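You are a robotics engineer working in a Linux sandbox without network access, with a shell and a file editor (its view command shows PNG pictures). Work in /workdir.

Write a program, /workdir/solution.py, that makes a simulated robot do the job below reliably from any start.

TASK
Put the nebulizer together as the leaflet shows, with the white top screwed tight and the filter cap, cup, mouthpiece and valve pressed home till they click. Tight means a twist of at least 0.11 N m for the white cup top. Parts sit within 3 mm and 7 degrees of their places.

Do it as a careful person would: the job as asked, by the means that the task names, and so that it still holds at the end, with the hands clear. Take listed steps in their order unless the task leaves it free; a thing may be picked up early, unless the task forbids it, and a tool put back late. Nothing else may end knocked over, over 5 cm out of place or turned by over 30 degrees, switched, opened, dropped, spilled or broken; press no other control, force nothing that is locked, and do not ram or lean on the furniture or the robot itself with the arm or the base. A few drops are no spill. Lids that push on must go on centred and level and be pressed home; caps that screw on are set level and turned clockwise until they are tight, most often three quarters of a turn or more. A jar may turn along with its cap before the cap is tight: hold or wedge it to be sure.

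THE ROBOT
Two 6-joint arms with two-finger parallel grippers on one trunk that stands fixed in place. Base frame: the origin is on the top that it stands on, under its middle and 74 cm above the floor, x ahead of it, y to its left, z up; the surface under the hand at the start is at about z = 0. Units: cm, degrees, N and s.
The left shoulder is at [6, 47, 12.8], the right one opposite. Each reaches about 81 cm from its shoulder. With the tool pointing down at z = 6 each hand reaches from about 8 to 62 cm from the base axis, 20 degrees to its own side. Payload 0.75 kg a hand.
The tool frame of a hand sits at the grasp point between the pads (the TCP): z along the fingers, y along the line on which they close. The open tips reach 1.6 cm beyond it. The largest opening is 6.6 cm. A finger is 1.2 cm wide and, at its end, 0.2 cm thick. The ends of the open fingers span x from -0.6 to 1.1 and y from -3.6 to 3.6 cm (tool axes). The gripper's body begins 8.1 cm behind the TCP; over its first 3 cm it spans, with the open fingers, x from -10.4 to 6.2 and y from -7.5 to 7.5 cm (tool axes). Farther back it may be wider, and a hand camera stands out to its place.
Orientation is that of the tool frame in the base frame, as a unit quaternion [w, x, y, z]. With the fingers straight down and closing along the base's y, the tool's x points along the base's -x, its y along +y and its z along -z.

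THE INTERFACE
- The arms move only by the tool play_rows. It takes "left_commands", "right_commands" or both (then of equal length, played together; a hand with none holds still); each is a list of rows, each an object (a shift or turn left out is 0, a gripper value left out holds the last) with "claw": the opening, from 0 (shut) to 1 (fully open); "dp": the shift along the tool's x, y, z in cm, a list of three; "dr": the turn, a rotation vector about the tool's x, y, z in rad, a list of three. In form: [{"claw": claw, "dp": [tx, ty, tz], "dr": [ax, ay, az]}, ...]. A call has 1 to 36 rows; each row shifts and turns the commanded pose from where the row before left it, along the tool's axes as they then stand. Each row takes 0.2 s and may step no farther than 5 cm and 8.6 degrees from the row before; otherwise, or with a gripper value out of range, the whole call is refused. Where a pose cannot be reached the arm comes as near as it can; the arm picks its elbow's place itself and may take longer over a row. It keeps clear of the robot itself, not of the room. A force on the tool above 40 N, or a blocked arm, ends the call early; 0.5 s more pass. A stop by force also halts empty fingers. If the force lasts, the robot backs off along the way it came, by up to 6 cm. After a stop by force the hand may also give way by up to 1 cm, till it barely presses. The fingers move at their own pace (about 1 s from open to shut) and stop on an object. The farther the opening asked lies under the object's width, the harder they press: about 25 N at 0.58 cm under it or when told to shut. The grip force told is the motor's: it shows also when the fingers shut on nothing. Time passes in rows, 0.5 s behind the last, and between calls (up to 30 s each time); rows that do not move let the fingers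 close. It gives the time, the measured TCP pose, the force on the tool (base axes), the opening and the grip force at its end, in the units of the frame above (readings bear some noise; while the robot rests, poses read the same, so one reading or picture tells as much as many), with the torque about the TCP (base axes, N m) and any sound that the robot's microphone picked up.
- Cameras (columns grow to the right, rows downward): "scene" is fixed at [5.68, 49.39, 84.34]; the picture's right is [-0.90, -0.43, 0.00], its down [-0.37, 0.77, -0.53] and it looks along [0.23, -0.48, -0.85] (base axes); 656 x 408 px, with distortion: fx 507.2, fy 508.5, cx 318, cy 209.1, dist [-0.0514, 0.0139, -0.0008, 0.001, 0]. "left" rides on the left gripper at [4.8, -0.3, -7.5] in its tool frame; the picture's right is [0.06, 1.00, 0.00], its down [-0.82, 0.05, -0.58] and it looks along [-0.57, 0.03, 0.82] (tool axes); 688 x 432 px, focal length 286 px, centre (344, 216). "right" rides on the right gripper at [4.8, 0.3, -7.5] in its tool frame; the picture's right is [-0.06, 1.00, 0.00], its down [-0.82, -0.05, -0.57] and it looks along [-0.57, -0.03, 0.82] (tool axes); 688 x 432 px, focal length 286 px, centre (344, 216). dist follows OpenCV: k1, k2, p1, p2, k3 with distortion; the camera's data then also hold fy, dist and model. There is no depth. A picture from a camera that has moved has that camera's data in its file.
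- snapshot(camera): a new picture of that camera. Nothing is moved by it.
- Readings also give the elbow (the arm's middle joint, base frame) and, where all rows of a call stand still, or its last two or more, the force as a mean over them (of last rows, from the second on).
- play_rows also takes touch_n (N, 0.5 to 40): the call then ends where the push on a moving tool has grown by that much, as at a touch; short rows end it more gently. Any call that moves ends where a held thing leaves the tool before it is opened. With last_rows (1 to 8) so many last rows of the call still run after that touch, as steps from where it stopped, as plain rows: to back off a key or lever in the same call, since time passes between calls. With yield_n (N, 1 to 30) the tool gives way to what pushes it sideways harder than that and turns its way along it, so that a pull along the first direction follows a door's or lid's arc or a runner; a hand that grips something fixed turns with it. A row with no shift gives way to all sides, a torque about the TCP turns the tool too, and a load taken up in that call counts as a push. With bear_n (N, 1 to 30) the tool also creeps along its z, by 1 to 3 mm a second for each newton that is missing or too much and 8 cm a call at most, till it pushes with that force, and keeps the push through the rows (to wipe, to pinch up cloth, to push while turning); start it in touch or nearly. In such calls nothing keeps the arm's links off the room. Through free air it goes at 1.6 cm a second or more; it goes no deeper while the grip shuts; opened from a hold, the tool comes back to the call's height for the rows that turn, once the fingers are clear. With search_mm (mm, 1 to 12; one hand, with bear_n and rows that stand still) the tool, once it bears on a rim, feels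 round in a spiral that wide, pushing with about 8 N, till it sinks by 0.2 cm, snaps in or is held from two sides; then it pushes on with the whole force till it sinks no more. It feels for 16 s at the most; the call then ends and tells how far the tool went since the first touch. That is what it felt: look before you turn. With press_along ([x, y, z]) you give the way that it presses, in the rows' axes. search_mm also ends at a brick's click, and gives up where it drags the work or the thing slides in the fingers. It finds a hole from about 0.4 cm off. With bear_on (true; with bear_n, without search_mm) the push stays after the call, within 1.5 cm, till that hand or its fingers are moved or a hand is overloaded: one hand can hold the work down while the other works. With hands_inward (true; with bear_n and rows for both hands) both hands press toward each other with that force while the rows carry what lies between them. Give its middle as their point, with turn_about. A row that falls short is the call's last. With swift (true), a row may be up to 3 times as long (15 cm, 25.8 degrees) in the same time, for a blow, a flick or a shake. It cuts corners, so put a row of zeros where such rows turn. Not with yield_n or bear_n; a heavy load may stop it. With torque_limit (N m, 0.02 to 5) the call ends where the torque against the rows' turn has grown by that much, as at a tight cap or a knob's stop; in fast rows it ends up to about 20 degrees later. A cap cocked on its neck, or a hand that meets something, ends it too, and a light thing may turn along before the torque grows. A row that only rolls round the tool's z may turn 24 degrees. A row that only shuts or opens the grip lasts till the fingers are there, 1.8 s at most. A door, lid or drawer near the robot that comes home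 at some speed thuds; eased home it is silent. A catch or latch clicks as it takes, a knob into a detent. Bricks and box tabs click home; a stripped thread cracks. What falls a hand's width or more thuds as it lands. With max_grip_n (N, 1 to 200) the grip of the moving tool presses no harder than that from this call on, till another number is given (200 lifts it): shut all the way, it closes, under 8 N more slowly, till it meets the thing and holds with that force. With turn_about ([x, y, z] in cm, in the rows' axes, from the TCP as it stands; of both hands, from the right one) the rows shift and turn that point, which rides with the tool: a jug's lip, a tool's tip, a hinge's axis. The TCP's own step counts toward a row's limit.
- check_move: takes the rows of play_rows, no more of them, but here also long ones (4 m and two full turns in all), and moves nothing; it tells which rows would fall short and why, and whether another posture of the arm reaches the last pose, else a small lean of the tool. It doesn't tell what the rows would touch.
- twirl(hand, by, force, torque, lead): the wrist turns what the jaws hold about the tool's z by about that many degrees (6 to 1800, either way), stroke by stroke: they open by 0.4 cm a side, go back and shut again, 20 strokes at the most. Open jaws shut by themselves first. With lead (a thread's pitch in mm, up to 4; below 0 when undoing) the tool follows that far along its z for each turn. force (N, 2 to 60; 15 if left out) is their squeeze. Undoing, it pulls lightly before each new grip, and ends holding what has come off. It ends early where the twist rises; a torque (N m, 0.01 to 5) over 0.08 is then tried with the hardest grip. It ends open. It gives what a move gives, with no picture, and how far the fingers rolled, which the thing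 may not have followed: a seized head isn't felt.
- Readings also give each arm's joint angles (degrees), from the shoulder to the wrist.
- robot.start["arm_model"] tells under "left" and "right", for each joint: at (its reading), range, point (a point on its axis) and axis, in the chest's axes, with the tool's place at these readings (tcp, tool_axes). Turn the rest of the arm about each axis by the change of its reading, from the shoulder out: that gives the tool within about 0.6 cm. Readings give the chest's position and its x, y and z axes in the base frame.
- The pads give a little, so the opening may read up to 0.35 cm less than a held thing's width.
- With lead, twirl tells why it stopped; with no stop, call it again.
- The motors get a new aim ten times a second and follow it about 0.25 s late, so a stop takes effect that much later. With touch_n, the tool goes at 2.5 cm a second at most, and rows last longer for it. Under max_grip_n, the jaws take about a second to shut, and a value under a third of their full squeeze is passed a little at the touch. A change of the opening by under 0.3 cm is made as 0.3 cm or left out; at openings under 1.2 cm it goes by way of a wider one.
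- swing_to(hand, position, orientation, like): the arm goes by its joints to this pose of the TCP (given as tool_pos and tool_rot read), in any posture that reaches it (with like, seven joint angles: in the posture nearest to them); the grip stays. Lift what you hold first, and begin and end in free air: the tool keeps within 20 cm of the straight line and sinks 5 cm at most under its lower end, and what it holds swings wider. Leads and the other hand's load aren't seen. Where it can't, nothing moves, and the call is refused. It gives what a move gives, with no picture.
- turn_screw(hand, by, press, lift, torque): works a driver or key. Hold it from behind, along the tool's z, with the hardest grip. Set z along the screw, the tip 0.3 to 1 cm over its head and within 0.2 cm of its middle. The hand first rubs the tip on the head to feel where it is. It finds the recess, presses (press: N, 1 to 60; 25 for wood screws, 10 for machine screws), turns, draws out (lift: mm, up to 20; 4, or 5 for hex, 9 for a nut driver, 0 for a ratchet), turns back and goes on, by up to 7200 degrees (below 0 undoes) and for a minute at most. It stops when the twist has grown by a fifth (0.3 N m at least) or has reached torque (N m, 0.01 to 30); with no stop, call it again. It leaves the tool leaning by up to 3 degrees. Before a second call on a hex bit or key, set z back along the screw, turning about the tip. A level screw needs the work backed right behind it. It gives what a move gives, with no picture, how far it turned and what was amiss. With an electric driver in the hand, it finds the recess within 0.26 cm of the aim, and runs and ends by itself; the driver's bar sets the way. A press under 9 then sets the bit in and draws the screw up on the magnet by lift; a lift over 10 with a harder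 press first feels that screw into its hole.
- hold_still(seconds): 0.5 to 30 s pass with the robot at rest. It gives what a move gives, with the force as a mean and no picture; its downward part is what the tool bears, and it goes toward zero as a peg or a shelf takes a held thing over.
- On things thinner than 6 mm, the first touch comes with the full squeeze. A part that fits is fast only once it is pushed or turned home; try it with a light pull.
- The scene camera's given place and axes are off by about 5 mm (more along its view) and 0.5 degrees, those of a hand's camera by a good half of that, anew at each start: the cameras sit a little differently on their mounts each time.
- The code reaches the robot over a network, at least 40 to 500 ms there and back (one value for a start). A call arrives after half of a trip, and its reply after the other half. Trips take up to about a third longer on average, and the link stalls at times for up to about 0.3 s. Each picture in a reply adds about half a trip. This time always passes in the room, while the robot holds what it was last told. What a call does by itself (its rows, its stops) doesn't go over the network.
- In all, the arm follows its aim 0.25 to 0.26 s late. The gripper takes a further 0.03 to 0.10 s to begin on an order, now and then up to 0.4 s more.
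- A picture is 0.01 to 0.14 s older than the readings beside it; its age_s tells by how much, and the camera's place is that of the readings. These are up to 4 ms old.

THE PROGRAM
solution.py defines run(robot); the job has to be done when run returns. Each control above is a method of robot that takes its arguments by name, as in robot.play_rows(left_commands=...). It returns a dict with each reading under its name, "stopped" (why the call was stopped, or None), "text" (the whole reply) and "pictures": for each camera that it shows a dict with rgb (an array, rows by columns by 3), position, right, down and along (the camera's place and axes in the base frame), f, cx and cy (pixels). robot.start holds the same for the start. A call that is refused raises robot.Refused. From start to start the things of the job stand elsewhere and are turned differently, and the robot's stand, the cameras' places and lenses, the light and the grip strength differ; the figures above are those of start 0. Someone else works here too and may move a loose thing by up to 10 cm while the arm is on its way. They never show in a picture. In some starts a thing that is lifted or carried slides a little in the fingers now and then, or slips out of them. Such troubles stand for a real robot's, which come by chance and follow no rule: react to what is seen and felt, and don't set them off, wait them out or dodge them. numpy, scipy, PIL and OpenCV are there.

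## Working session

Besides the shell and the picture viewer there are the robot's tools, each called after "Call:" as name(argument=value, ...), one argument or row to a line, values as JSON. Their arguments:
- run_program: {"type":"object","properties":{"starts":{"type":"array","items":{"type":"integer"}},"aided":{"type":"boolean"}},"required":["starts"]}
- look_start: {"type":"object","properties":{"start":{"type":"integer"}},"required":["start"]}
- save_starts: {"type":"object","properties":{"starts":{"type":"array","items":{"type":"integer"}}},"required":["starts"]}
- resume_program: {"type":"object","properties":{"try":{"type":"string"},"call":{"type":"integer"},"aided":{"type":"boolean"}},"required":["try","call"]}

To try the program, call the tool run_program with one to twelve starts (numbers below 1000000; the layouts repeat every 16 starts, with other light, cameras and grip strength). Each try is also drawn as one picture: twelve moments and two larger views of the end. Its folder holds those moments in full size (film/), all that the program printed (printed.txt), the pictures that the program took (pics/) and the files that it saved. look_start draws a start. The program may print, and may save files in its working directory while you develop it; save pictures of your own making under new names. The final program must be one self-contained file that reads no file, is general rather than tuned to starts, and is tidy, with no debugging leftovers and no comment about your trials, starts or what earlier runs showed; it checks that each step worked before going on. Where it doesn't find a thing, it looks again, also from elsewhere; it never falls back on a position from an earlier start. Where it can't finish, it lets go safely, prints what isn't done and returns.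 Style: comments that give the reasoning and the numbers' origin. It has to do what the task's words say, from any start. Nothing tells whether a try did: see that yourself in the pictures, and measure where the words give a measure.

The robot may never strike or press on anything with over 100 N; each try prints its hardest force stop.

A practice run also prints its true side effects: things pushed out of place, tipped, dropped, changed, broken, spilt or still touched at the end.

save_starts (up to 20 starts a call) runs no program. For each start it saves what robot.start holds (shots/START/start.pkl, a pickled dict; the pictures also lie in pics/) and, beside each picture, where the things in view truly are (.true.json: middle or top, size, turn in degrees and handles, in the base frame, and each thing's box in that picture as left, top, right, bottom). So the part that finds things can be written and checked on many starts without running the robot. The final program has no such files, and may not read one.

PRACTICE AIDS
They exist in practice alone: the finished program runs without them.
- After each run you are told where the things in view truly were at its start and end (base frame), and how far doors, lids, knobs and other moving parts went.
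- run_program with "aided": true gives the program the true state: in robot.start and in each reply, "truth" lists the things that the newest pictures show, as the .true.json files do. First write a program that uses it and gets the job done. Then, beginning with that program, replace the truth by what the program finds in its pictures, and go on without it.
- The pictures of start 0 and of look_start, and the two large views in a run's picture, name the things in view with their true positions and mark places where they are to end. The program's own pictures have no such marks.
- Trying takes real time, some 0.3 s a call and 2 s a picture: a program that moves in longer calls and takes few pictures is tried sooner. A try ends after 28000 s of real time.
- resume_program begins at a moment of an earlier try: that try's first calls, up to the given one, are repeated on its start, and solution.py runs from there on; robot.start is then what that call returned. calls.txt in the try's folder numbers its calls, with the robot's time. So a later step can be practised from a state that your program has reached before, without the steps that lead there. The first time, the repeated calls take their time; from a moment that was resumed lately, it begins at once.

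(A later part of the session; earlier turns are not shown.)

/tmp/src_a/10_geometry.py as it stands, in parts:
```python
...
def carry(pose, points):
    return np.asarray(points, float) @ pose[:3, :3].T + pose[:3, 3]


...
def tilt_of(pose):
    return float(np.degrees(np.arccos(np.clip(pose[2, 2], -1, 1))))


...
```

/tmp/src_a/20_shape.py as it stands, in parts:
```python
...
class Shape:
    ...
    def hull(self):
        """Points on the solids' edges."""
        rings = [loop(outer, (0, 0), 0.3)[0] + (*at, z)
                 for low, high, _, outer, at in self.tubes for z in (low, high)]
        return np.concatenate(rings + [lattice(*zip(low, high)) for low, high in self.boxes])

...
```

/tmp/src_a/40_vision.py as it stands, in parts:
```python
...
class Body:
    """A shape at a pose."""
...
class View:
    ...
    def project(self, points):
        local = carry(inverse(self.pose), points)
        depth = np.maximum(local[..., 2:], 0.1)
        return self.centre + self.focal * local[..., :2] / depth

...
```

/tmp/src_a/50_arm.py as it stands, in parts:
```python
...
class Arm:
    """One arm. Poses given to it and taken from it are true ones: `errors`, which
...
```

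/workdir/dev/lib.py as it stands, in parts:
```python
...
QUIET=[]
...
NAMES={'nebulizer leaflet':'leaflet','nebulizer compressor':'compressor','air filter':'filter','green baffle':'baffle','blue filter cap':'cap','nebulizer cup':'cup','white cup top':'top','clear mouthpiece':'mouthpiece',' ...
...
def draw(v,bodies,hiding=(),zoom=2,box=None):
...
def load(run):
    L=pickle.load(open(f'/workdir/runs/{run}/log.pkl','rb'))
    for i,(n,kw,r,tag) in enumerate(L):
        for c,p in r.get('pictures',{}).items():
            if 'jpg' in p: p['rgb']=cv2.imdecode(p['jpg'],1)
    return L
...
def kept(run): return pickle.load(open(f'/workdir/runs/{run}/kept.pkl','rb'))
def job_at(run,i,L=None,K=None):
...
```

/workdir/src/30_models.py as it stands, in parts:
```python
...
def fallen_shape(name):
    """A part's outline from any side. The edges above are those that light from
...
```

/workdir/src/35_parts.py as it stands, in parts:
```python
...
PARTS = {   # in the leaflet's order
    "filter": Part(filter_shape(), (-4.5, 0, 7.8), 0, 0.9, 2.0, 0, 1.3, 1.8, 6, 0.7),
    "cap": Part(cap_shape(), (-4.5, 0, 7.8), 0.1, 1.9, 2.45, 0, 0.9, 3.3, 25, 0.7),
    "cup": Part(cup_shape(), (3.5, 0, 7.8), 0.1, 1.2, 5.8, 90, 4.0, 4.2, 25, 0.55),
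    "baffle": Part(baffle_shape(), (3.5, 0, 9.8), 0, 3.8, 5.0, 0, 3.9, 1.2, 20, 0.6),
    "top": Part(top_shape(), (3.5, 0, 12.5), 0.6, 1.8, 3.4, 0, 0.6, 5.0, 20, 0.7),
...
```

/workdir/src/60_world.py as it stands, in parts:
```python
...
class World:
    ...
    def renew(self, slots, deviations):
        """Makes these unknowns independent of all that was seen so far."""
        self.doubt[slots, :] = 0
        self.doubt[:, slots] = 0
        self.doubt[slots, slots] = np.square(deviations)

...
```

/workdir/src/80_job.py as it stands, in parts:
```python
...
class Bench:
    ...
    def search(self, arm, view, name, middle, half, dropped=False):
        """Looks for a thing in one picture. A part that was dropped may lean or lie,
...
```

```bash
cd /workdir && cat src/20_shape.py src/30_models.py
```

```text
# --------------------------------------------------------------------------
# Models of the things: the edges that they show and the solids that hide edges.
# --------------------------------------------------------------------------

# How an edge looks: a channel of View, and whether that channel is higher (1)
# or lower (-1) inside the edge than outside it; 0 allows either.
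BRIGHT, DARK, EITHER = (0, 1), (0, -1), (0, 0)
BLUE, ORANGE, GREEN, GRAY = (1, 1), (1, -1), (2, 1), (3, 1)
WHITE, PALE = (4, 1), (4, 0)
SOLID = -1   # the inner radius of a tube that has no bore


def loop(radius, core, spacing):
    """Points and outward normals round a rectangle of half sizes `core`,
    grown by `radius`: a circle if the core is 0, a rectangle if the radius is."""
    points, normals = [], []
    for quarter in range(4):
        out, along = turn("z", 90 * quarter)[:3, :2].T
        depth, length = core if quarter % 2 == 0 else core[::-1]
        count = int(2 * length / spacing)
        for share in (np.arange(count) + 0.5) / max(count, 1):
            points.append(out * (depth + radius) + along * length * (2 * share - 1))
            normals.append(out)
        count = int(np.ceil(1.5 * radius / spacing))
        for angle in (np.arange(count) + 0.5) / max(count, 1) * np.pi / 2:
            normal = out * np.cos(angle) + along * np.sin(angle)
            points.append(out * depth + along * length + normal * radius)
            normals.append(normal)
    return np.array(points), np.array(normals)


class Shape:
    """A thing in its own frame: origin in the middle of its foot, z up."""

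    def __init__(self):
        self.edges, self.tubes, self.boxes = [], [], []

    def joined(self, other, offset=(0, 0, 0)):
        """One shape of this and another, which stands at `offset`."""
        offset = np.array(offset, float)

        def moved(seen_from, eye):
            points, *rest = seen_from(eye - offset)
            return points + offset, *rest
        shape = Shape()
        shape.edges = self.edges + [(partial(moved, edge), look) for edge, look in other.edges]
        shape.tubes = self.tubes + [
            (low + offset[2], high + offset[2], inner, outer, at + offset[:2])
            for low, high, inner, outer, at in other.tubes]
        shape.boxes = self.boxes + [(low + offset, high + offset) for low, high in other.boxes]
        return shape

    def rim(self, z, radius, look, side="all", at=(0, 0), core=(0, 0), hole=False,
            spacing=0.16):
        """A level edge. It may count only where its wall faces the eye ("near")
        or faces away ("far"). A "crease" is a near edge whose wall is seen
        broadly enough to be told from the wall's other edge."""
        points, normals = loop(radius, core, spacing)
        points = points + (*at, z)
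        normals = -normals if hole else normals
        tangents = np.cross(UP, normals)
        low, high = {"all": (-2, 2), "near": (0, 2), "far": (-2, 0), "crease": (0.17, 2)}[side]

        def seen_from(eye):
            facing = np.sum(unit(eye - points) * normals, 1)
            return points, tangents, normals, (facing > low) & (facing <= high)
        self.edges.append((seen_from, look))

    def line(self, first, last, outward, look, spacing=0.16):
        first, last = np.array(first, float), np.array(last, float)
        count = int(np.ceil(np.linalg.norm(last - first) / spacing))
        points = first + np.outer((np.arange(count) + 0.5) / count, last - first)
        fixed = (points, np.tile(unit(last - first), (count, 1)),
                 np.tile(np.array(outward, float), (count, 1)), np.ones(count, bool))
        self.edges.append((lambda eye: fixed, look))

    def flanks(self, low, high, radius, look, at=(0, 0)):
        """The two outlines of an upright cylinder."""
        count = int(np.ceil((high - low) / 0.25))
        heights = np.tile(low + (np.arange(count) + 0.5) / count * (high - low), 2)

        def seen_from(eye):
            offset = eye[:2] - at
            distance = np.hypot(*offset)
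            spread = np.arccos(radius / max(distance, radius))
            angles = np.arctan2(offset[1], offset[0]) + np.repeat([spread, -spread], count)
            normals = np.c_[np.cos(angles), np.sin(angles), np.zeros(2 * count)]
            points = normals * radius + (*at, 0) + np.outer(heights, UP)
            broad = distance > radius + 0.1 * abs(eye[2] - high)
            return points, np.tile(UP, (2 * count, 1)), normals, np.full(2 * count, broad)
        self.edges.append((seen_from, look))

    def shoulder(self, z, core, rounding, look, spacing):
        """The outline of a rounded upper edge whose middle line lies at z."""
        middles, outward = loop(0, core, spacing)
        tangents = np.cross(UP, outward)

        def seen_from(eye):
            level, height = np.sum((eye - middles) * outward, 1), eye[2] - z
            angle = np.arctan2(height, level) - np.arccos(
                np.minimum(rounding / np.hypot(level, height), 1))
            normals = outward * np.cos(angle)[:, None] + np.outer(np.sin(angle), UP)
            return middles + z * UP + rounding * normals, tangents, normals, angle > 0.05
        self.edges.append((seen_from, look))

    def stub(self, root, end, look, count):
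        """The outline of a convex stub between two rings of points."""
        middle, tangents = end.mean(0), unit(np.roll(end, -1, 0) - np.roll(end, 1, 0))
        outward = unit(end - middle)
        walls = np.cross(np.roll(end, -1, 0) - end, end - root)
        walls *= np.sign(walls[0] @ outward[0])
        face = unit(np.cross(outward[0], tangents[0]))
        face *= np.sign(face @ (end[0] - root[0]))
        shares = np.tile((np.arange(count) + 0.5) / count, 2)[:, None]

        def seen_from(eye):
            facing = np.sum((eye - end) * walls, 1) > 0
            change = facing.astype(int) - np.roll(facing, 1)
            at = np.repeat([change.argmax(), change.argmin()], count)
            points = np.r_[end, root[at] + shares * (end - root)[at]]
            on_itself = self.hides(2 * points - eye, points, -0.08)   # like on like makes no edge
            return (points, np.r_[tangents, unit(end - root)[at]],
                    np.r_[outward + face, outward[at]],
                    np.r_[facing != ((eye - middle) @ face > 0), change[at] != 0] & ~on_itself)
        self.edges.append((seen_from, look))

    def prism(self, ring, low, high, look):
        """The outline of an upright prism, from whichever side it is seen."""
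        for end in (low, high):
            self.stub(ring + (low + high) / 2 * UP, ring + end * UP, look,
                      int((high - low) / 0.32) + 1)

    def tube(self, low, high, inner, outer, at=(0, 0)):
        self.tubes.append((low, high, inner, outer, np.array(at, float)))

    def box(self, low, high):
        self.boxes.append((np.array(low, float), np.array(high, float)))

    def outline(self, eye):
        """Points, tangents, outward normals, whether each counts, and its look."""
        pieces = [(*piece, np.tile(look, (len(piece[0]), 1)))
                  for piece, look in ((seen_from(eye), look) for seen_from, look in self.edges)]
        return [np.concatenate(column) for column in zip(*pieces)]

    def hides(self, eye, points, grow):
        """Which points lie behind the solids, these being grown by `grow`."""
        rays = eye - points + 1e-9
        hidden = np.zeros(len(points), bool)
        for low, high in self.boxes:
            ends = np.stack([(low - grow - points) / rays, (high + grow - points) / rays])
            hidden |= np.maximum(ends.min(0).max(1), 0) < np.minimum(ends.max(0).min(1), 1)
        for low, high, inner, outer, at in self.tubes:
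            ends = (np.array([[low - grow], [high + grow]]) - points[:, 2]) / rays[:, 2]
            enter, leave = np.maximum(ends.min(0), 0), np.minimum(ends.max(0), 1)
            flat, way = points[:, :2] - at, rays[:, :2]
            closest = np.clip(-np.sum(flat * way, 1) / np.sum(way * way, 1), enter, leave)
            shares = np.stack([closest, enter, leave])[..., None]
            radii = np.linalg.norm(flat + way * shares, axis=2)
            hidden |= (enter < leave) & (radii[0] < outer + grow) & (radii.max(0) > inner - grow)
        return hidden

    def hull(self):
        """Points on the solids' edges."""
        rings = [loop(outer, (0, 0), 0.3)[0] + (*at, z)
                 for low, high, _, outer, at in self.tubes for z in (low, high)]
        return np.concatenate(rings + [lattice(*zip(low, high)) for low, high in self.boxes])

    def distance(self, points):
        """How far the nearest of the points is from the solids."""
        gaps = [np.maximum(low - points, points - high) for low, high in self.boxes]
        for low, high, inner, outer, at in self.tubes:
            polar = np.c_[np.linalg.norm(points[:, :2] - at, axis=1), points[:, 2]]
            gaps.append(np.maximum((inner, low) - polar, polar - (outer, high)))
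        return min((np.linalg.norm(np.maximum(gap, 0), axis=1).min() for gap in gaps), default=99.0)


# All sizes below were measured by laying these models on close pictures of the things.

# The finger on the tool's +y side, with its pad at y = 0: its outline as the hand's
# camera sees it, from the root of the pad over the tip to the back of the knuckle.
FINGER_OUTLINE = np.array([
    (-3.85, 1.01, -9.0), (-0.18, 0.03, 1.6), (0.79, 0.03, 1.6), (0.79, 0.16, 1.6),
    (1.57, 1.7, -2.0), (1.75, 2.0, -3.2), (1.75, 9.0, -3.2), (1.75, 9.0, -9.0)])
DECK = 7.81        # the compressor's top
TRAY_FLOOR = 0.38


def fingers_shape(width):
    shape = Shape()
    for side in (1, -1):
        root, far, near, outer, back = (FINGER_OUTLINE[:5] + (0, width / 2, 0)) * (1, side, 1)
        shape.line(far, (far + root) / 2, (0, -side, 0), DARK)
        shape.line(far, near, UP, DARK, spacing=0.08)
        shape.line(outer, back, (1, 0, 0), DARK)
    return shape


def compressor_shape():
    shape = Shape()
    # The white housing on its blue base.
    shape.shoulder(DECK - 1.06, (7.42, 5.42), 1.06, BRIGHT, 0.29)
    shape.rim(0.65, 0.5, BLUE, "crease", core=(7.97, 5.98), spacing=0.47)
    shape.box((-7.42, -5.42, 0), (7.42, 5.42, DECK))
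    shape.box((-8.38, -6.38, 0.75), (8.38, 6.38, DECK - 1.06))
    # The cup's square socket, bevelled inside, with the air outlet in its middle.
    x, outer, inner, top = 3.5, 1.845, 1.45, 9.08
    square = partial(shape.rim, radius=0, at=(x, 0), spacing=0.17)
    square(top, look=DARK, side="far", core=(outer, outer))
    square(top, look=BRIGHT, side="crease", core=(outer, outer))
    square(DECK, look=DARK, side="near", core=(outer, outer))
    square(top - 0.2, look=DARK, side="far", core=(inner, inner), hole=True)
    square(DECK, look=DARK, side="near", core=(inner, inner), hole=True)
    shape.rim(DECK, 0.37, DARK, at=(x, 0), spacing=0.1)
    for side in (-1, 1):
        for face, height in ((inner, top - 0.2), (inner + 0.15, top)):
            low, high = sorted((side * face, side * outer))
            shape.box((x + low, -outer, DECK), (x + high, outer, height))
            shape.box((x - outer, low, DECK), (x + outer, high, height))
    # The filter's round socket, bevelled too.
    at, outer, inner, top = (-4.5, 0), 1.29, 0.96, 8.68
    shape.rim(top, outer, DARK, "far", at)
    shape.rim(top, outer, BRIGHT, "crease", at)
    shape.rim(DECK, outer, DARK, "near", at)
    shape.rim(top - 0.2, inner, DARK, "far", at, hole=True)
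    shape.rim(DECK, inner, DARK, "near", at, hole=True)
    shape.tube(DECK, top - 0.2, inner, outer, at)
    shape.tube(DECK, top, inner + 0.12, outer, at)
    # The upright strokes of the word FILTER.
    for stroke in (-6.3, -5.61, -5.23, -4.44, -3.9, -3.2):
        for side in (-1, 1):
            edge = stroke + 0.075 * side
            shape.line((edge, -3.35, DECK), (edge, -2.65, DECK), (side, 0, 0), DARK)
    return shape


def tray_shape():
    shape = Shape()
    shape.rim(1.02, 1.25, GRAY, "far", core=(7.235, 7.235), spacing=0.3)
    shape.rim(0.37, 1.25, GRAY, "near", core=(7.19, 7.19), spacing=0.3)
    for low, high in ((-8.4, -8.1), (8.1, 8.4)):
        shape.box((low, -8.1, 0), (high, 8.1, 1.02))
        shape.box((-8.1, low, 0), (8.1, high, 1.02))
    return shape


def peg_shape():
    shape = Shape()
    shape.tube(0, 1.6, SOLID, 1.05)
    return shape


def leaflet_shape():
    """Its origin lies under its lower edge; the sheet leans back by 30 degrees."""
    shape = Shape()
    shape.line((-21, 0, 0.45), (21, 0, 0.45), -UP, WHITE, 0.6)
    for side in (-1, 1):
        shape.line((side * 21, 0, 0.45), (side * 21, 14.9, 26.4), (side, 0, 0), WHITE, 0.6)
    for z in range(2, 27, 3):
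        shape.box((-20.8, 0.575 * z - 1, 0), (20.8, 19.2, z))
    return shape


def filter_shape():
    shape = Shape()
    shape.rim(2.0, 0.905, BRIGHT, "near", spacing=0.1)
    shape.rim(2.0, 0.905, EITHER, "far", spacing=0.1)
    shape.rim(0, 0.905, EITHER, "crease")
    shape.flanks(0, 2.0, 0.905, EITHER)
    shape.tube(0, 2.0, SOLID, 0.905)
    return shape


def squeezed_filter_shape(width, across):
    """Between the fingers the felt is oval, and it lies in the hand's shadow."""
    shape = Shape()
    oval = loop(0.9, (0, 0), 0.1)[0]
    oval -= max(1 - width / 1.8, 0) * np.outer(oval @ across, across)
    shape.stub(oval + UP, oval + 2 * UP, EITHER, 4)
    shape.stub(oval + UP, oval, EITHER, 4)
    shape.tube(0, 2.0, SOLID, 0.6)
    return shape


def cap_shape():
    shape = Shape()
    shape.rim(2.3, 1.645, BLUE, "far")
    shape.rim(2.3, 1.645, EITHER, "crease")
    shape.rim(0.04, 1.645, BLUE, "near")
    shape.flanks(0.04, 2.3, 1.645, BLUE)
    shape.tube(0.04, 2.3, SOLID, 1.645)
    return shape


def cup_shape():
    shape = Shape()
    shape.rim(5.77, 2.08, BRIGHT, "far")
    shape.rim(5.77, 1.89, BRIGHT, hole=True)
    shape.rim(1.94, 2.09, EITHER, "crease")
    shape.flanks(1.94, 4.77, 2.09, EITHER)
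    shape.tube(1.94, 5.77, 1.89, 2.09)
    shape.tube(1.94, 2.14, SOLID, 2.09)
    shape.box((-1.28, -1.28, 0), (1.28, 1.28, 1.94))
    return shape


def foot_shape():
    """The bevels of the cup's square foot, which shine through its clear plastic."""
    shape = Shape()
    shape.rim(0.03, 0, BRIGHT, "near", core=(1.36, 1.36), spacing=0.08)
    for corner in lattice((-1.33, 1.33), (-1.33, 1.33), [0]):
        shape.line(corner, corner + 1.8 * UP, np.cross(UP, corner), BRIGHT, 0.08)
    shape.box((-1.21, -1.21, 0), (1.21, 1.21, 2))
    shape.tube(1.85, 5.8, SOLID, 2.25)
    return shape


def baffle_shape():
    shape = Shape()
    shape.rim(0.05, 1.19, GREEN, "near")
    shape.rim(0.25, 1.19, GREEN, "far")
    shape.rim(4.9, 0.57, GREEN, spacing=0.1)
    shape.flanks(3.0, 4.9, 0.57, GREEN)
    shape.tube(0.05, 0.25, SOLID, 1.19)
    shape.tube(0, 3.0, SOLID, 0.7)
    shape.tube(0, 4.9, SOLID, 0.57)
    return shape


def top_shape():
    shape = Shape()
    shape.rim(1.4, 2.5, EITHER)
    shape.rim(0, 2.5, EITHER, "crease")
    shape.rim(3.4, 0.858, BRIGHT, hole=True, spacing=0.1)
    shape.tube(0, 1.4, SOLID, 2.5)
    shape.tube(0, 3.4, 0.858, 1.05)
    return shape


def spout_shape(look=EITHER):
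    shape = Shape()
    circle = loop(1, (0, 0), 0.15)[0][:, [0, 2, 1]]
    shape.stub(circle * (0.93, 0, 0.59) + (0, -1.2, 2.92),
               circle * (1.17, 0, 0.69) + (0, -4.22, 2.92), look, 16)
    shape.box((-0.85, -4.0, 2.72), (0.85, -1.2, 3.12))
    shape.box((-0.45, -4.0, 2.42), (0.45, -1.2, 3.42))
    return shape


def mouthpiece_shape():
    """Its tube alone; the spout is joined to it."""
    shape = Shape()
    shape.rim(4.5, 1.42, EITHER)
    shape.rim(4.5, 1.215, BRIGHT, hole=True)
    shape.rim(0, 1.42, EITHER, "crease")
    shape.flanks(0, 4.5, 1.42, EITHER)
    shape.tube(0, 4.5, 1.215, 1.42)
    return shape


def valve_shape():
    shape = Shape()
    shape.rim(1.7, 1.494, ORANGE, "far")
    shape.rim(0.72, 1.494, ORANGE, "near")
    shape.flanks(0.72, 1.7, 1.494, ORANGE)
    shape.rim(1.85, 0.82, BLUE)   # a white disc
    shape.tube(0.72, 1.7, SOLID, 1.494)
    return shape


def fallen_shape(name):
    """A part's outline from any side. The edges above are those that light from
    overhead draws on a standing part, and are of no use once it has toppled."""
    look, drums = {   # each drum: its two heights and its radius
        "filter": (PALE, [(0, 2.0, 0.9)]),
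        "cap": (BLUE, [(0.04, 2.35, 1.645)]),
        "cup": (PALE, [(1.95, 5.77, 2.12)]),
        "baffle": (GREEN, [(0.03, 0.27, 1.19), (0.27, 3.0, 0.68), (3.0, 4.9, 0.57)]),
        "top": (PALE, [(0, 1.4, 2.5), (1.4, 3.4, 1.1)]),
        "mouthpiece": (PALE, [(0, 4.5, 1.42)]),
        "valve": (ORANGE, [(0, 0.7, 1.08), (0.7, 1.74, 1.49)]),
    }[name]
    shape = spout_shape(look) if name == "mouthpiece" else Shape()
    for low, high, radius in drums:
        shape.prism(loop(radius, (0, 0), 0.15)[0], low, high, look)
        shape.tube(low, high, SOLID, radius)
    if name == "cup":
        shape.prism(loop(0.2, (1.2, 1.2), 0.15)[0], 0, 1.4, look)
        shape.box((-1.3, -1.3, 0), (1.3, 1.3, 1.95))
    if name == "cap":   # its hollow tells it from one that stands the right way up
        shape.rim(0.04, 1.33, BRIGHT, hole=True, spacing=0.09)
    if name == "valve":
        shape.rim(1.85, 0.82, BLUE)
    return shape
```

```bash
cd /workdir && cat src/40_vision.py; cd dev; cat lib.py v3.py sb.py own.py
```

```text
# --------------------------------------------------------------------------
# Seeing: models are laid on the edges in a picture.
# --------------------------------------------------------------------------

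class Body:
    """A shape at a pose."""

    def __init__(self, shape, pose):
        self.shape, self.pose = shape, pose

    def hull(self):
        return carry(self.pose, self.shape.hull())

    def distance(self, points):
        return self.shape.distance(carry(inverse(self.pose), points))

    def resting(self, level):
        """Its pose, raised or lowered till its lowest point is at that level."""
        return shift(0, 0, level - self.hull()[:, 2].min()) @ self.pose


def sample(image, pixels):
    """Bilinear values of an image at an array (n, m, 2) of columns and rows."""
    return cv2.remap(image, pixels.astype(np.float32), None, cv2.INTER_LINEAR,
                     borderMode=cv2.BORDER_CONSTANT)


class View:
    """A hand camera's picture, and the pose that the camera is thought to have."""

    FAINT = 2.5   # grey levels per pixel; the grain stays below this after smoothing
    BURNT = 247   # grey level from which on the cameras clip
    GLARE = 0.35  # px by which blur and overexposure may move an edge

    def __init__(self, picture, pose):
        self.rgb = picture["rgb"]
        self.focal, self.centre = picture["f"], np.array([picture["cx"], picture["cy"]]) - 0.5
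        self.pose = pose
        self.held = []     # what the hand holds in front of the camera
        self.shares = {}   # for each thing in sight, the share of its edges that is confirmed
        red, green, blue = cv2.split(cv2.GaussianBlur(self.rgb.astype(np.float32), (0, 0), 0.8))
        # The fourth channel is a ratio, so that shadows on the table make no edge in it.
        # In the fifth, even the shaded side of white plastic stands out from the wood.
        self.channels = np.dstack([(red + green + blue) / 3, blue - red, green - (red + blue) / 2,
                                   100 * np.log((blue + 8) / (red + 8)), blue])
        self.free = np.zeros(self.rgb.shape[:2], np.float32)
        self.free[3:-3, 3:-3] = 1

    def project(self, points):
        local = carry(inverse(self.pose), points)
        depth = np.maximum(local[..., 2:], 0.1)
        return self.centre + self.focal * local[..., :2] / depth

    def edges_of(self, body, others=()):
        """The body's edge points that should be in sight: places, pixels, outward
        directions in the picture, pixels moved outward per cm, and looks."""
        eye = self.pose[:3, 3]
        own_eye = carry(inverse(body.pose), eye)
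        points, tangents, normals, seen, looks = body.shape.outline(own_eye)
        seen = seen & ~body.shape.hides(own_eye, points, -0.02)
        points = carry(body.pose, points)
        for other in others:
            if other is not body:
                back = inverse(other.pose)
                seen &= ~other.shape.hides(carry(back, eye), carry(back, points), 0.12)
        pixels = self.project(points)
        depth = (points - eye) @ self.pose[:3, 2]
        seen &= (depth > 1) & (sample(self.free, pixels[None])[0] > 0.99)
        self.index = np.flatnonzero(seen)  #DEV
        points, pixels, depth, looks = points[seen], pixels[seen], depth[seen], looks[seen]
        # An edge moves in the picture only as it leaves its plane through the eye.
        plane = np.cross(points - eye, tangents[seen] @ body.pose[:3, :3].T)
        plane *= np.sign(np.sum(plane * (normals[seen] @ body.pose[:3, :3].T), 1))[:, None]
        outward = plane @ self.pose[:3, :2]
        length = np.linalg.norm(outward, axis=1, keepdims=True) + 1e-9
        return points, pixels, outward / length, plane / length * self.focal / depth[:, None], looks

    def match(self, pixels, outward, looks, reach):
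        """How far outward (px) the picture has such an edge, and a weight (0: none)."""
        if not len(pixels):
            return np.zeros(0), np.zeros(0)
        offsets = np.arange(-reach - 1, reach + 1.01, 0.5)
        line = pixels[:, None] + outward[:, None] * offsets[:, None]
        rows = np.arange(len(pixels))
        values = sample(self.channels, line)[rows, :, looks[:, 0]]
        fall = values[:, :-2] - values[:, 2:]
        fall = np.where(looks[:, 1:] == 0, np.abs(fall), fall * looks[:, 1:])
        before, middle, after = fall[:, :-2], fall[:, 1:-1], fall[:, 2:]
        peak = (middle >= before) & (middle > after) & (middle > self.FAINT)
        peak &= sample(self.free, line)[:, 2:-2] > 0.99
        offsets = offsets[2:-2]
        merit = peak * np.sqrt(np.abs(middle)) * np.exp(-0.7 * (offsets / reach) ** 2)
        best = merit.argmax(1)
        before, middle, after = before[rows, best], middle[rows, best], after[rows, best]
        fine = 0.25 * (after - before) / np.maximum(2 * middle - before - after, 1e-6)
        weight = peak[rows, best] * np.clip(middle / (3 * self.FAINT), 0, 1)
        return np.where(weight > 0, offsets[best] + fine, 0), weight

    def agreement(self, body, others=(), within=1.2):
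        """The share of the body's edge points in sight that the picture confirms,
        and their number."""
        _, pixels, outward, _, looks = self.edges_of(body, others)
        distance, weight = self.match(pixels, outward, looks, 2)
        found = (weight > 0) & (np.abs(distance) < within)
        if not found.any():
            return 0.0, 0
        # Where the picture is burnt out, white on white can make no edge.
        burnt = sample(self.channels, pixels[None])[0, :, 0] > self.BURNT
        excused = burnt & np.isin(looks[:, 0], (0, 4)) & (looks[:, 1] >= 0)
        return found.sum() / max(np.sum(found | ~excused), len(found) / 2), found.sum()

    def hide_fingers(self, tool, width):
        """Takes the fingers, with a margin, out of what counts as seen."""
        covered = np.zeros(self.free.shape, np.uint8)
        for side in (1, -1):
            corners = (FINGER_OUTLINE + (0, width / 2, 0)) * (1, side, 1)
            pixels = self.project(carry(tool, corners))
            cv2.fillPoly(covered, [np.round(pixels).astype(np.int32)], 1)
        self.free[cv2.dilate(covered, np.ones((7, 7), np.uint8)) > 0] = 0

    def fit(self, body, doubt, others=()):
        """Moves the body till its edges lie on the picture's.

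        `doubt` is the covariance of its present pose, as a step. Each round looks for
        edges within a shrinking reach and takes a robust least-squares step. A seventh
        unknown takes up the glare by which bright areas spread into dark ones.
        Returns the information (inverse covariance) that the edges gave."""
        root = np.diag(np.full(7, self.GLARE))
        root[:6, :6] = np.linalg.cholesky(doubt + 1e-10 * np.eye(6))
        first, moved = body.pose, np.zeros(7)
        reach, last_rounds = None, 2
        while last_rounds:
            points, pixels, outward, gain, looks = self.edges_of(body, others)
            if len(points) < 8:
                return np.zeros((6, 6))
            lever = points - body.pose[:3, 3]
            slopes = np.c_[gain, np.radians(np.cross(lever, gain)), looks[:, 1]]
            rows = slopes @ root
            reach = (min(2.5 * np.median(np.linalg.norm(rows, axis=1)) + 2, 14)
                     if reach is None else max(0.68 * reach, 2))
            last_rounds -= reach == 2
            distances, weights = self.match(pixels, outward, looks, reach)
            distances = distances - rows[:, 6] * moved[6]
            step = np.zeros(7)
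            for scale in np.geomspace(reach, max(reach / 5, 0.45), 6):
                # Neighbours along an edge err alike, so each counts for little.
                trust = 0.4 * weights / (1 + ((distances - rows @ step) / scale) ** 2)
                step = np.linalg.solve((rows.T * trust) @ rows + np.eye(7),
                                       (rows.T * trust) @ distances - moved)
            moved += step
            body.pose = nudged(first, root[:6] @ moved)
        full = (slopes.T * trust) @ slopes
        return full[:6, :6] - np.outer(full[6, :6], full[6, :6]) / (full[6, 6] + self.GLARE ** -2)

    def contrasts(self, body, weights, others=()):
        """For each edge point, a weighted sum of the light just inside, on and just
        outside it, squashed to -1..1 so that no single strong edge prevails."""
        _, pixels, across, _, _ = self.edges_of(body, others)
        if not len(pixels):
            return np.zeros(1)
        light = sample(self.channels, pixels[:, None] + across[:, None] * [[-1.7], [0], [1.7]])
        return np.tanh(light[..., 0] @ weights / 8)

    def likely_poses(self, shape, stances, middle, half, grid, blur, others=()):
        """The poses at which the shape's edges meet the picture's, best first, out of
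        `stances` shifted over a level grid (cm) that reaches `half` round `middle`."""
        soft = cv2.GaussianBlur(self.channels, (0, 0), blur)
        cells = 14   # a tile of so many grid cells is seen from nearly one direction
        tiles = int(np.ceil(2 * half / (cells * grid)))
        ticks = (np.arange(cells) - (cells - 1) / 2) * grid
        offsets = lattice(ticks, ticks, [0])
        ticks = (np.arange(tiles) - (tiles - 1) / 2) * cells * grid
        scored = []
        for tile in lattice(ticks, ticks, [0]) + middle:
            for stance in stances:
                body = Body(shape, shift(*tile) @ stance)
                points, _, outward, _, looks = self.edges_of(body, others)
                if len(points) < 25:
                    continue
                some = np.linspace(0, len(points) - 1, min(len(points), 130)).astype(int)
                pixels = self.project(points[some, None] + offsets)
                across = outward[some, None] * blur
                fall = sample(soft, pixels - across) - sample(soft, pixels + across)
                fall, sign = fall[np.arange(len(some)), :, looks[some, 0]], looks[some, 1:]
                fall = np.where(sign == 0, np.abs(fall) - self.FAINT, fall * sign)
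                score = np.mean(np.tanh(fall / 12) * sample(self.free, pixels), axis=0)
                scored.append((score.max() * len(points) ** 0.5,
                               shift(*offsets[score.argmax()]) @ body.pose))
        return [pose for _, pose in sorted(scored, key=lambda entry: -entry[0])]


import sys, glob, pickle, os
sys.path.insert(0,'/workdir/dev')
from sheet import *
QUIET=[]
def log(*a): QUIET or print(*a)
def keep(*a): pass
def report(*a): pass
for f in sorted(glob.glob(os.environ.get('SRC','/workdir/src')+'/[0-8]*.py')): exec(compile(open(f).read(),f,'exec'))
np.set_printoptions(precision=2, suppress=True, linewidth=200)
NAMES={'nebulizer leaflet':'leaflet','nebulizer compressor':'compressor','air filter':'filter','green baffle':'baffle','blue filter cap':'cap','nebulizer cup':'cup','white cup top':'top','clear mouthpiece':'mouthpiece','orange valve':'valve','gray peg tray':'trayR','small gray tray':'trayL'}
def builder(n): return globals()[n.rstrip('LR')+'_shape']
def true_pose(t):
    n=NAMES[t['name']]; P=shift(*t['centre'][:2],t['foot_top_z'][0])@turn('z',t['yaw'])
    if n=='mouthpiece': P=P@shift(0,1.45,0)
    return P
def campose(p):
    T=np.eye(4); T[:3,:3]=Rotation.from_matrix(np.array([p['right'],p['down'],p['along']]).T).as_matrix(); T[:3,3]=p['position']; return T
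def darkmask(v):
    d=(cv2.GaussianBlur(v.rgb,(0,0),1).max(2)<0.42*np.percentile(v.rgb[:150].max(2),60)).astype(np.uint8)
    d[:135]=0
    n,lab,st,_=cv2.connectedComponentsWithStats(cv2.morphologyEx(d,cv2.MORPH_OPEN,np.ones((5,5))))
    m=np.isin(lab,[i for i in range(1,n) if st[i,4]>5000]).astype(np.uint8)
    v.free[cv2.dilate(m,np.ones((13,13)))>0]=0
def draw(v,bodies,hiding=(),zoom=2,box=None):
    im=cv2.resize(v.rgb,None,fx=zoom,fy=zoom,interpolation=cv2.INTER_CUBIC)
    for b in bodies:
        _,px,out,_,looks=v.edges_of(b,[*bodies,*hiding]); d,w=v.match(px,out,looks,2)
        for p,dd,ww in zip(px,d,w):
            c=(0,255,0) if ww>0 and abs(dd)<0.6 else (255,255,0) if ww>0 and abs(dd)<1.2 else (255,0,0)
            cv2.circle(im,tuple(np.round((p+0.5)*zoom-0.5).astype(int).tolist()),1,c,-1)
    if box: im=im[int(box[1]*zoom):int(box[3]*zoom),int(box[0]*zoom):int(box[2]*zoom)]
    return im
def coarse(v,bodies,rng=24):
    E=[v.edges_of(b,bodies) for b in bodies]; px=np.concatenate([e[1] for e in E])[::2]; out=np.concatenate([e[2] for e in E])[::2]; lk=np.concatenate([e[4] for e in E])[::2]
    ch=cv2.GaussianBlur(v.channels,(0,0),2.5); g=np.stack(np.meshgrid(np.arange(-rng,rng+1,2),np.arange(-rng,rng+1,2)),-1).reshape(-1,2)
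    P=px[:,None]+g; r=np.arange(len(px))
    f=(sample(ch,P-2*out[:,None])-sample(ch,P+2*out[:,None]))[r,:,lk[:,0]]*lk[:,1:]*sample(v.free,P)
    d=g[np.tanh(f/20).sum(0).argmax()]
    v.pose=v.pose@turn('y',-np.degrees(d[0]/v.focal)*0.9)@turn('x',np.degrees(d[1]/v.focal)*0.9)

def truth_of(st):
    import json
    T={}
    for f in glob.glob(f'/workdir/shots/{st}/pics/*.true.json'):
        d=json.load(open(f)); d=d if isinstance(d,list) else d.get('things',d)
        for t in d:
            if t['name'] in NAMES: T[NAMES[t['name']]]=true_pose(t)
    return T
def load(run):
    L=pickle.load(open(f'/workdir/runs/{run}/log.pkl','rb'))
    for i,(n,kw,r,tag) in enumerate(L):
        for c,p in r.get('pictures',{}).items():
            if 'jpg' in p: p['rgb']=cv2.imdecode(p['jpg'],1)
    return L
def scene_of(L,K,i):
    k=K[i]; v=View(L[i][2]['pictures'][k['side']],k['pose']); v.hide_fingers(k['tool'],k['width'])
    SH={**FURNITURE,**{n:p.shape for n,p in PARTS.items()}}
    for n in k.get('fitted',()): SH['compressor']=SH['compressor'].joined(PARTS[n].shape,PARTS[n].seat)
    for n,p in k['things'].items():
        if tilt_of(p)>25: SH[n]=fallen_shape(n)
    if 'fitted' not in k and len(k['things'])>=3 and i>22:
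        for n,p in PARTS.items():
            if n in k['things'] or (k['load'] and k['load'][0]==n): break
            SH['compressor']=SH['compressor'].joined(p.shape,p.seat)
    B={n:Body(SH[n],p) for n,p in k['things'].items()}
    if k['load']:
        n,p=k['load']; B[n]=Body(squeezed_filter_shape(k['width'],p[1,:3]) if n=='filter' else SH[n],k['tool']@p)
    return v,B
def kept(run): return pickle.load(open(f'/workdir/runs/{run}/kept.pkl','rb'))
def job_at(run,i,L=None,K=None):
    L=L or load(run); K=K or kept(run); i=max(j for j in K if j<=i)
    class R: start=L[0][2]
    job=Job(R); v,B=scene_of(L,K,i)
    for n in K[i]['things']: job.world.put(n,B[n],(.05,.05,.05,.2,.2,.2))
    job.furniture['compressor']=B['compressor'].shape
    for arm in job.arms:
        j=max((j for j in K if j<=i and K[j]['side']==arm.side),default=None)
        if j: arm.errors=K[j]['errors'].copy(); arm.joints=arm.joints_for(K[j]['tool']); arm.width=K[j]['width']
        arm.fence=job.things.get('leaflet')
    return job,v
"""v3.py RUN name idx... : offline search in these pictures"""
from lib import *
import time
run,name=sys.argv[1:3]; L=load(run); K=kept(run)
for i in map(int,sys.argv[3:]):
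    job,v=job_at(run,i,L,K); job.things.pop(name,None); arm=[a for a in job.arms if a.side==K[i]['side']][0]
    t=[x for e in L[:i+1] for x in e[2].get('truth') or [] if NAMES.get(x['name'])==name][-1]
    job.world.renew(job.world.slots[arm],Arm.ERRORS*0.1); QUIET.append(1); t0=time.time()
    ok=job.search(arm,v,name,np.array(t['centre']),6,True); QUIET.clear()
    if ok: b=job.things[name]; print(i,'est',carry(b.pose,(0,-1.45 if name=='mouthpiece' else 0,PARTS[name].height/2)),round(tilt_of(b.pose)),'share %.2f'%v.agreement(b,list(job.things.values()))[0],'true',t['centre'],t['tilt'],'%.0fs'%(time.time()-t0),flush=True)
    else: print(i,'none')
"""search benchmark. sb.py make | sb.py run OUT [name]"""
from lib import *
import re,time
if sys.argv[1]=='make':
    os.makedirs('/tmp/sb',exist_ok=True)
    for f in sorted(glob.glob('../runs/0[2-9]*/log.txt')):
        txt=open(f).read(); run=f.split('/')[2]
        if 'TRUE' not in txt or int(run[:3])<29 or glob.glob(f'/tmp/sb/{run}_*'): continue
        ids=[];cur=None
        for l in txt.split('\n'):
            m=re.match(r'\[(\d+)\] -- find (\w+)',l)
            if m: cur=m.group(2)
            m=re.match(r'\[(\d+)\]    search (\w+)',l)
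            if m and m.group(2)==cur and cur in PARTS: ids.append((int(m.group(1)),cur))
        if not ids: continue
        L=load(run); K=kept(run)
        for i,name in ids[:25]:
            t=[x for e in L[i:] for x in e[2].get('truth') or [] if NAMES.get(x['name'])==name][:1]
            pickle.dump((run,i,name,t,{0:L[0],i:L[i]},{j:K[j] for j in K if j<=i}),open(f'/tmp/sb/{run}_{i}_{name}.pkl','wb'))
        print(run,len(ids))
else:
    R={}; QUIET.append(1)
    for f in sorted(glob.glob('/tmp/sb/*'+(sys.argv[3] if len(sys.argv)>3 else '')+'.pkl')):
        run,i,name,t,L,K=pickle.load(open(f,'rb'))
        job,v=job_at(run,i,L,K); job.things.pop(name,None); arm=[a for a in job.arms if a.side==K[i]['side']][0]
        job.world.renew(job.world.slots[arm],Arm.ERRORS*0.1); point=v.pose[:3,3]+22*(arm.tool@turn('y',-17))[:3,2]; t0=time.time()
        c=np.array(t[0]['centre']) if t else np.array([0,0,99.]); px=v.project(c); O=list(job.things.values())
        there=bool(t) and 25<px[0]<663 and 20<px[1]<410 and v.free[int(px[1]),int(px[0])]>0 and np.abs(c-point)[:2].max()<12.5 and not any(o.shape.hides(carry(inverse(o.pose),v.pose[:3,3]),carry(inverse(o.pose),[c]),0)[0] for o in O)
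        ok=job.search(arm,v,name,point,12,True); d=dt=0
        if ok: b=job.things[name]; d=np.linalg.norm(carry(b.pose,(0,-1.45 if name=='mouthpiece' else 0,PARTS[name].height/2))-c); dt=abs(tilt_of(b.pose)-(t[0]['tilt'] if t else 0)); dt=min(dt,abs(180-tilt_of(b.pose)-t[0]['tilt'])) if name=='filter' and t else dt
        res=('right' if d<1.2 and dt<16 else 'misread' if d<3.5 else 'false') if ok else 'missed' if there else 'empty'
        print(f.split('/')[-1][:-4],res,there,'%.1f %.0f'%(d,dt),t and t[0]['tilt'],'%.0fs'%(time.time()-t0),file=open(sys.argv[2],'a'))
"""offline access to a final-build run's own pictures"""
from lib import *
import json
def own(run):
    d='/workdir/runs/'+run
    calls=[l.split() for l in open(d+'/calls.txt')]; sn=[int(c[0]) for c in calls if c[-1]=='snapshot']
    fs=sorted((f for f in glob.glob(d+'/pics/*.png') if not f.split('/')[-1].startswith('000')),key=lambda f:int(f.split('/')[-1].split('_')[0]))
    assert len(sn)==len(fs)
    return dict(zip(sn,fs))
def pic(f):
    p=json.load(open(f[:-4]+'.json')); p['rgb']=cv2.imread(f)[:,:,::-1].copy(); return p
def fresh(start):
    class R: pass
    R.start=pickle.load(open(f'/workdir/shots/{start}/start.pkl','rb'))
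    R.snapshot=staticmethod(lambda camera: {'pictures':{camera:R.p}})
    return Job(R)
def see(job,f,width=6.6):
    arm=job.arms[f.endswith('right.png')]; arm.width=width; job.world.robot.p=pic(f)
    return arm,job.world.view(arm)
def job_like(start,i):
    run=f'028_start{start}'; L=pickle.load(open(f'/workdir/runs/{run}/log.pkl','rb')); K=kept(run); i=max(j for j in K if j<=i)
    for j in (0,i):
        for p in L[j][2]['pictures'].values(): p['rgb']=cv2.imdecode(p['jpg'],1)
    job,_=job_at(run,i,L,K); R=job.world.robot
    R.snapshot=staticmethod(lambda camera: {'pictures':{camera:R.p}})
    for arm in job.arms: job.world.renew(job.world.slots[arm],Arm.ERRORS*0.05)
    job.fitted=list(K[i]['fitted'])
    return job
def look(job,f,width=6.6):
    arm=job.arms[f.endswith('right.png')]; arm.width=width; job.world.robot.p=pic(f)
    return arm,job.look(arm)
def crop(v,B,hiding=(),r=70,zoom=2,at=(0,-0.8,2.4)):
    c=v.project(carry(B.pose,at)); c=np.clip(c,(r,r),(688-r,432-r))
    return draw(v,[B],hiding,zoom,(c[0]-r,c[1]-r,c[0]+r,c[1]+r))
```

```bash
cd /workdir/dev && cat sheet.py && cat > cand.py <<'E'
"""cand.py RUN name idx... : offline search; best candidates for each class, drawn"""
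from lib import *
import time
run,name=sys.argv[1:3]; L=load(run); K=kept(run); ims=[]
for i in map(int,sys.argv[3:]):
    job,v=job_at(run,i,L,K); job.things.pop(name,None); arm=[a for a in job.arms if a.side==K[i]['side']][0]
    t=[x for e in L[:i+1] for x in e[2].get('truth') or [] if NAMES.get(x['name'])==name][-1]
    job.world.renew(job.world.slots[arm],Arm.ERRORS*0.1); QUIET.append(1); t0=time.time(); job.world.cands=[]; P0=v.pose.copy()
    ok=job.search(arm,v,name,np.array(t['centre']),6,True); QUIET.clear(); v.pose=P0
    C=sorted(job.world.cands,key=lambda c:-c[0]); print(i,'true',t['centre'],t['tilt'],t['foot_top_z']); seen=set(); row=[]
    c0=v.project(np.array(t['centre'])); r=70; c0=np.clip(c0,(r,r),(688-r,432-r)); box=(c0[0]-r,c0[1]-r,c0[0]+r,c0[1]+r)
    row.append(draw(v,[],zoom=3,box=box))
    for s,share,found,whole,sur,P in C:
        k=int(tilt_of(P)/60)
        if k in seen: continue
        seen.add(k); B=Body(PARTS[name].shape if tilt_of(P)<25 else fallen_shape(name),P)
        print('   score %.0f share %.2f found %d whole %d surprise %.1f tilt %.0f low %.2f'%(s,share,found,whole,sur,tilt_of(P),B.hull()[:,2].min()),carry(P,(0,0,PARTS[name].height/2)))
        row.append(draw(v,[B],zoom=3,box=box))
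    while len(row)<4: row.append(row[0]*0)
    ims.append(np.hstack([x[:418,:418] for x in row[:4]]))
cv2.imwrite('/tmp/a.png',np.vstack(ims)[:,:,::-1])
E
(SRC=/workdir/dev/backup/src_v12 python3 cand.py 046_start256 cup 126 137 > /tmp/o.txt &) ; python3 cand.py 046_start256 cup 126 137 139; echo OLD; cat /tmp/o.txt
```

```text
import sys, glob, numpy as np, cv2
def sheet(ims, out='/tmp/a.png', cols=3, labels=None):
    h=max(i.shape[0] for i in ims); w=max(i.shape[1] for i in ims)
    rows=(len(ims)+cols-1)//cols
    W=np.zeros((rows*h,cols*w,3),np.uint8)
    for k,i in enumerate(ims):
        y,x=(k//cols)*h,(k%cols)*w
        W[y:y+i.shape[0],x:x+i.shape[1]]=i
        if labels: cv2.putText(W,str(labels[k]),(x+3,y+14),0,0.5,(255,0,255),1)
    cv2.imwrite(out,W[:,:,::-1])
def plot(x,ys,title='',size=(260,220),line=False):
    im=np.full((size[1],size[0],3),255,np.uint8); x=np.asarray(x,float); ys=np.atleast_2d(np.asarray(ys,float))
    x0,x1,y0,y1=np.nanmin(x),np.nanmax(x)+1e-9,np.nanmin(ys),np.nanmax(ys)+1e-9
    f=lambda a,b:(int(10+(a-x0)/(x1-x0)*(size[0]-20)),int(size[1]-18-(b-y0)/(y1-y0)*(size[1]-40)))
    cv2.line(im,f(x0,0),f(x1,0),(200,200,200)); cv2.line(im,f(0,y0),f(0,y1),(200,200,200))
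    for y,c in zip(ys,[(220,0,0),(0,150,0),(0,0,220),(0,0,0)]):
        pts=[f(a,b) for a,b in zip(x,y) if np.isfinite(b)]
        for p in pts: cv2.circle(im,p,2,c,-1)
        if line: cv2.polylines(im,[np.array(pts)],False,c)
    cv2.putText(im,title,(2,12),0,0.42,(0,0,0)); cv2.putText(im,f'x {x0:.2f}..{x1:.2f} y {y0:.2f}..{y1:.2f}',(2,size[1]-4),0,0.42,(0,0,0))
    return im
if __name__=='__main__':
    d=sys.argv[1]; fs=[]
    for a in sys.argv[2:]: fs+=sorted(glob.glob(f'{d}/pics/{a}*.png'))
    sheet([cv2.imread(f)[:,:,::-1] for f in fs],cols=2 if len(fs)<=4 else 3,labels=[f.split('/')[-1] for f in fs])
126 true [34.3, 30.3, 3.3] 0 [0.4, 6.2]
   score 107 share 0.91 found 127 whole 160 surprise 0.3 tilt 155 low -0.35 [34.75 28.92  3.15]
   score 75 share 0.87 found 96 whole 232 surprise 0.0 tilt 28 low -1.78 [35.45 28.25  1.45]
   score -7 share 0.58 found 77 whole 201 surprise 0.3 tilt 90 low 0.76 [35.32 28.05  2.88]
137 true [34.3, 30.3, 3.3] 0 [0.4, 6.2]
   score 112 share 0.86 found 148 whole 181 surprise 0.2 tilt 177 low 0.96 [34.64 30.14  3.93]
   score 85 share 0.83 found 121 whole 150 surprise 0.1 tilt 1 low 0.45 [34.34 30.23  3.39]
   score 0 share 0.60 found 99 whole 216 surprise 1.2 tilt 70 low 0.51 [36.34 28.89  2.82]
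139 true [34.3, 30.3, 3.3] 0 [0.4, 6.2]
   score 112 share 0.90 found 135 whole 152 surprise 0.2 tilt 170 low 0.73 [34.48 29.98  3.93]
   score 97 share 0.89 found 118 whole 130 surprise 0.1 tilt 9 low 0.52 [34.33 30.01  3.6 ]
   score 30 share 0.69 found 116 whole 228 surprise 7.8 tilt 68 low -0.82 [34.93 28.65  1.99]
OLD
126 true [34.3, 30.3, 3.3] 0 [0.4, 6.2]
   score 69 share 0.74 found 151 whole 232 surprise 4.3 tilt 158 low -0.33 [34.77 28.93  3.12]
   score 54 share 0.77 found 98 whole 148 surprise 0.1 tilt 10 low 0.34 [34.41 30.04  3.49]
   score 26 share 0.67 found 104 whole 232 surprise 0.0 tilt 83 low 0.05 [35.54 27.63  2.26]
137 true [34.3, 30.3, 3.3] 0 [0.4, 6.2]
   score 85 share 0.83 found 121 whole 150 surprise 0.1 tilt 1 low 0.45 [34.34 30.23  3.39]
   score 80 share 0.75 found 167 whole 232 surprise 1.1 tilt 177 low 1.47 [34.33 30.21  4.44]
   score 2 share 0.61 found 118 whole 232 surprise 1.0 tilt 85 low 0.45 [35.37 29.44  2.64]
```

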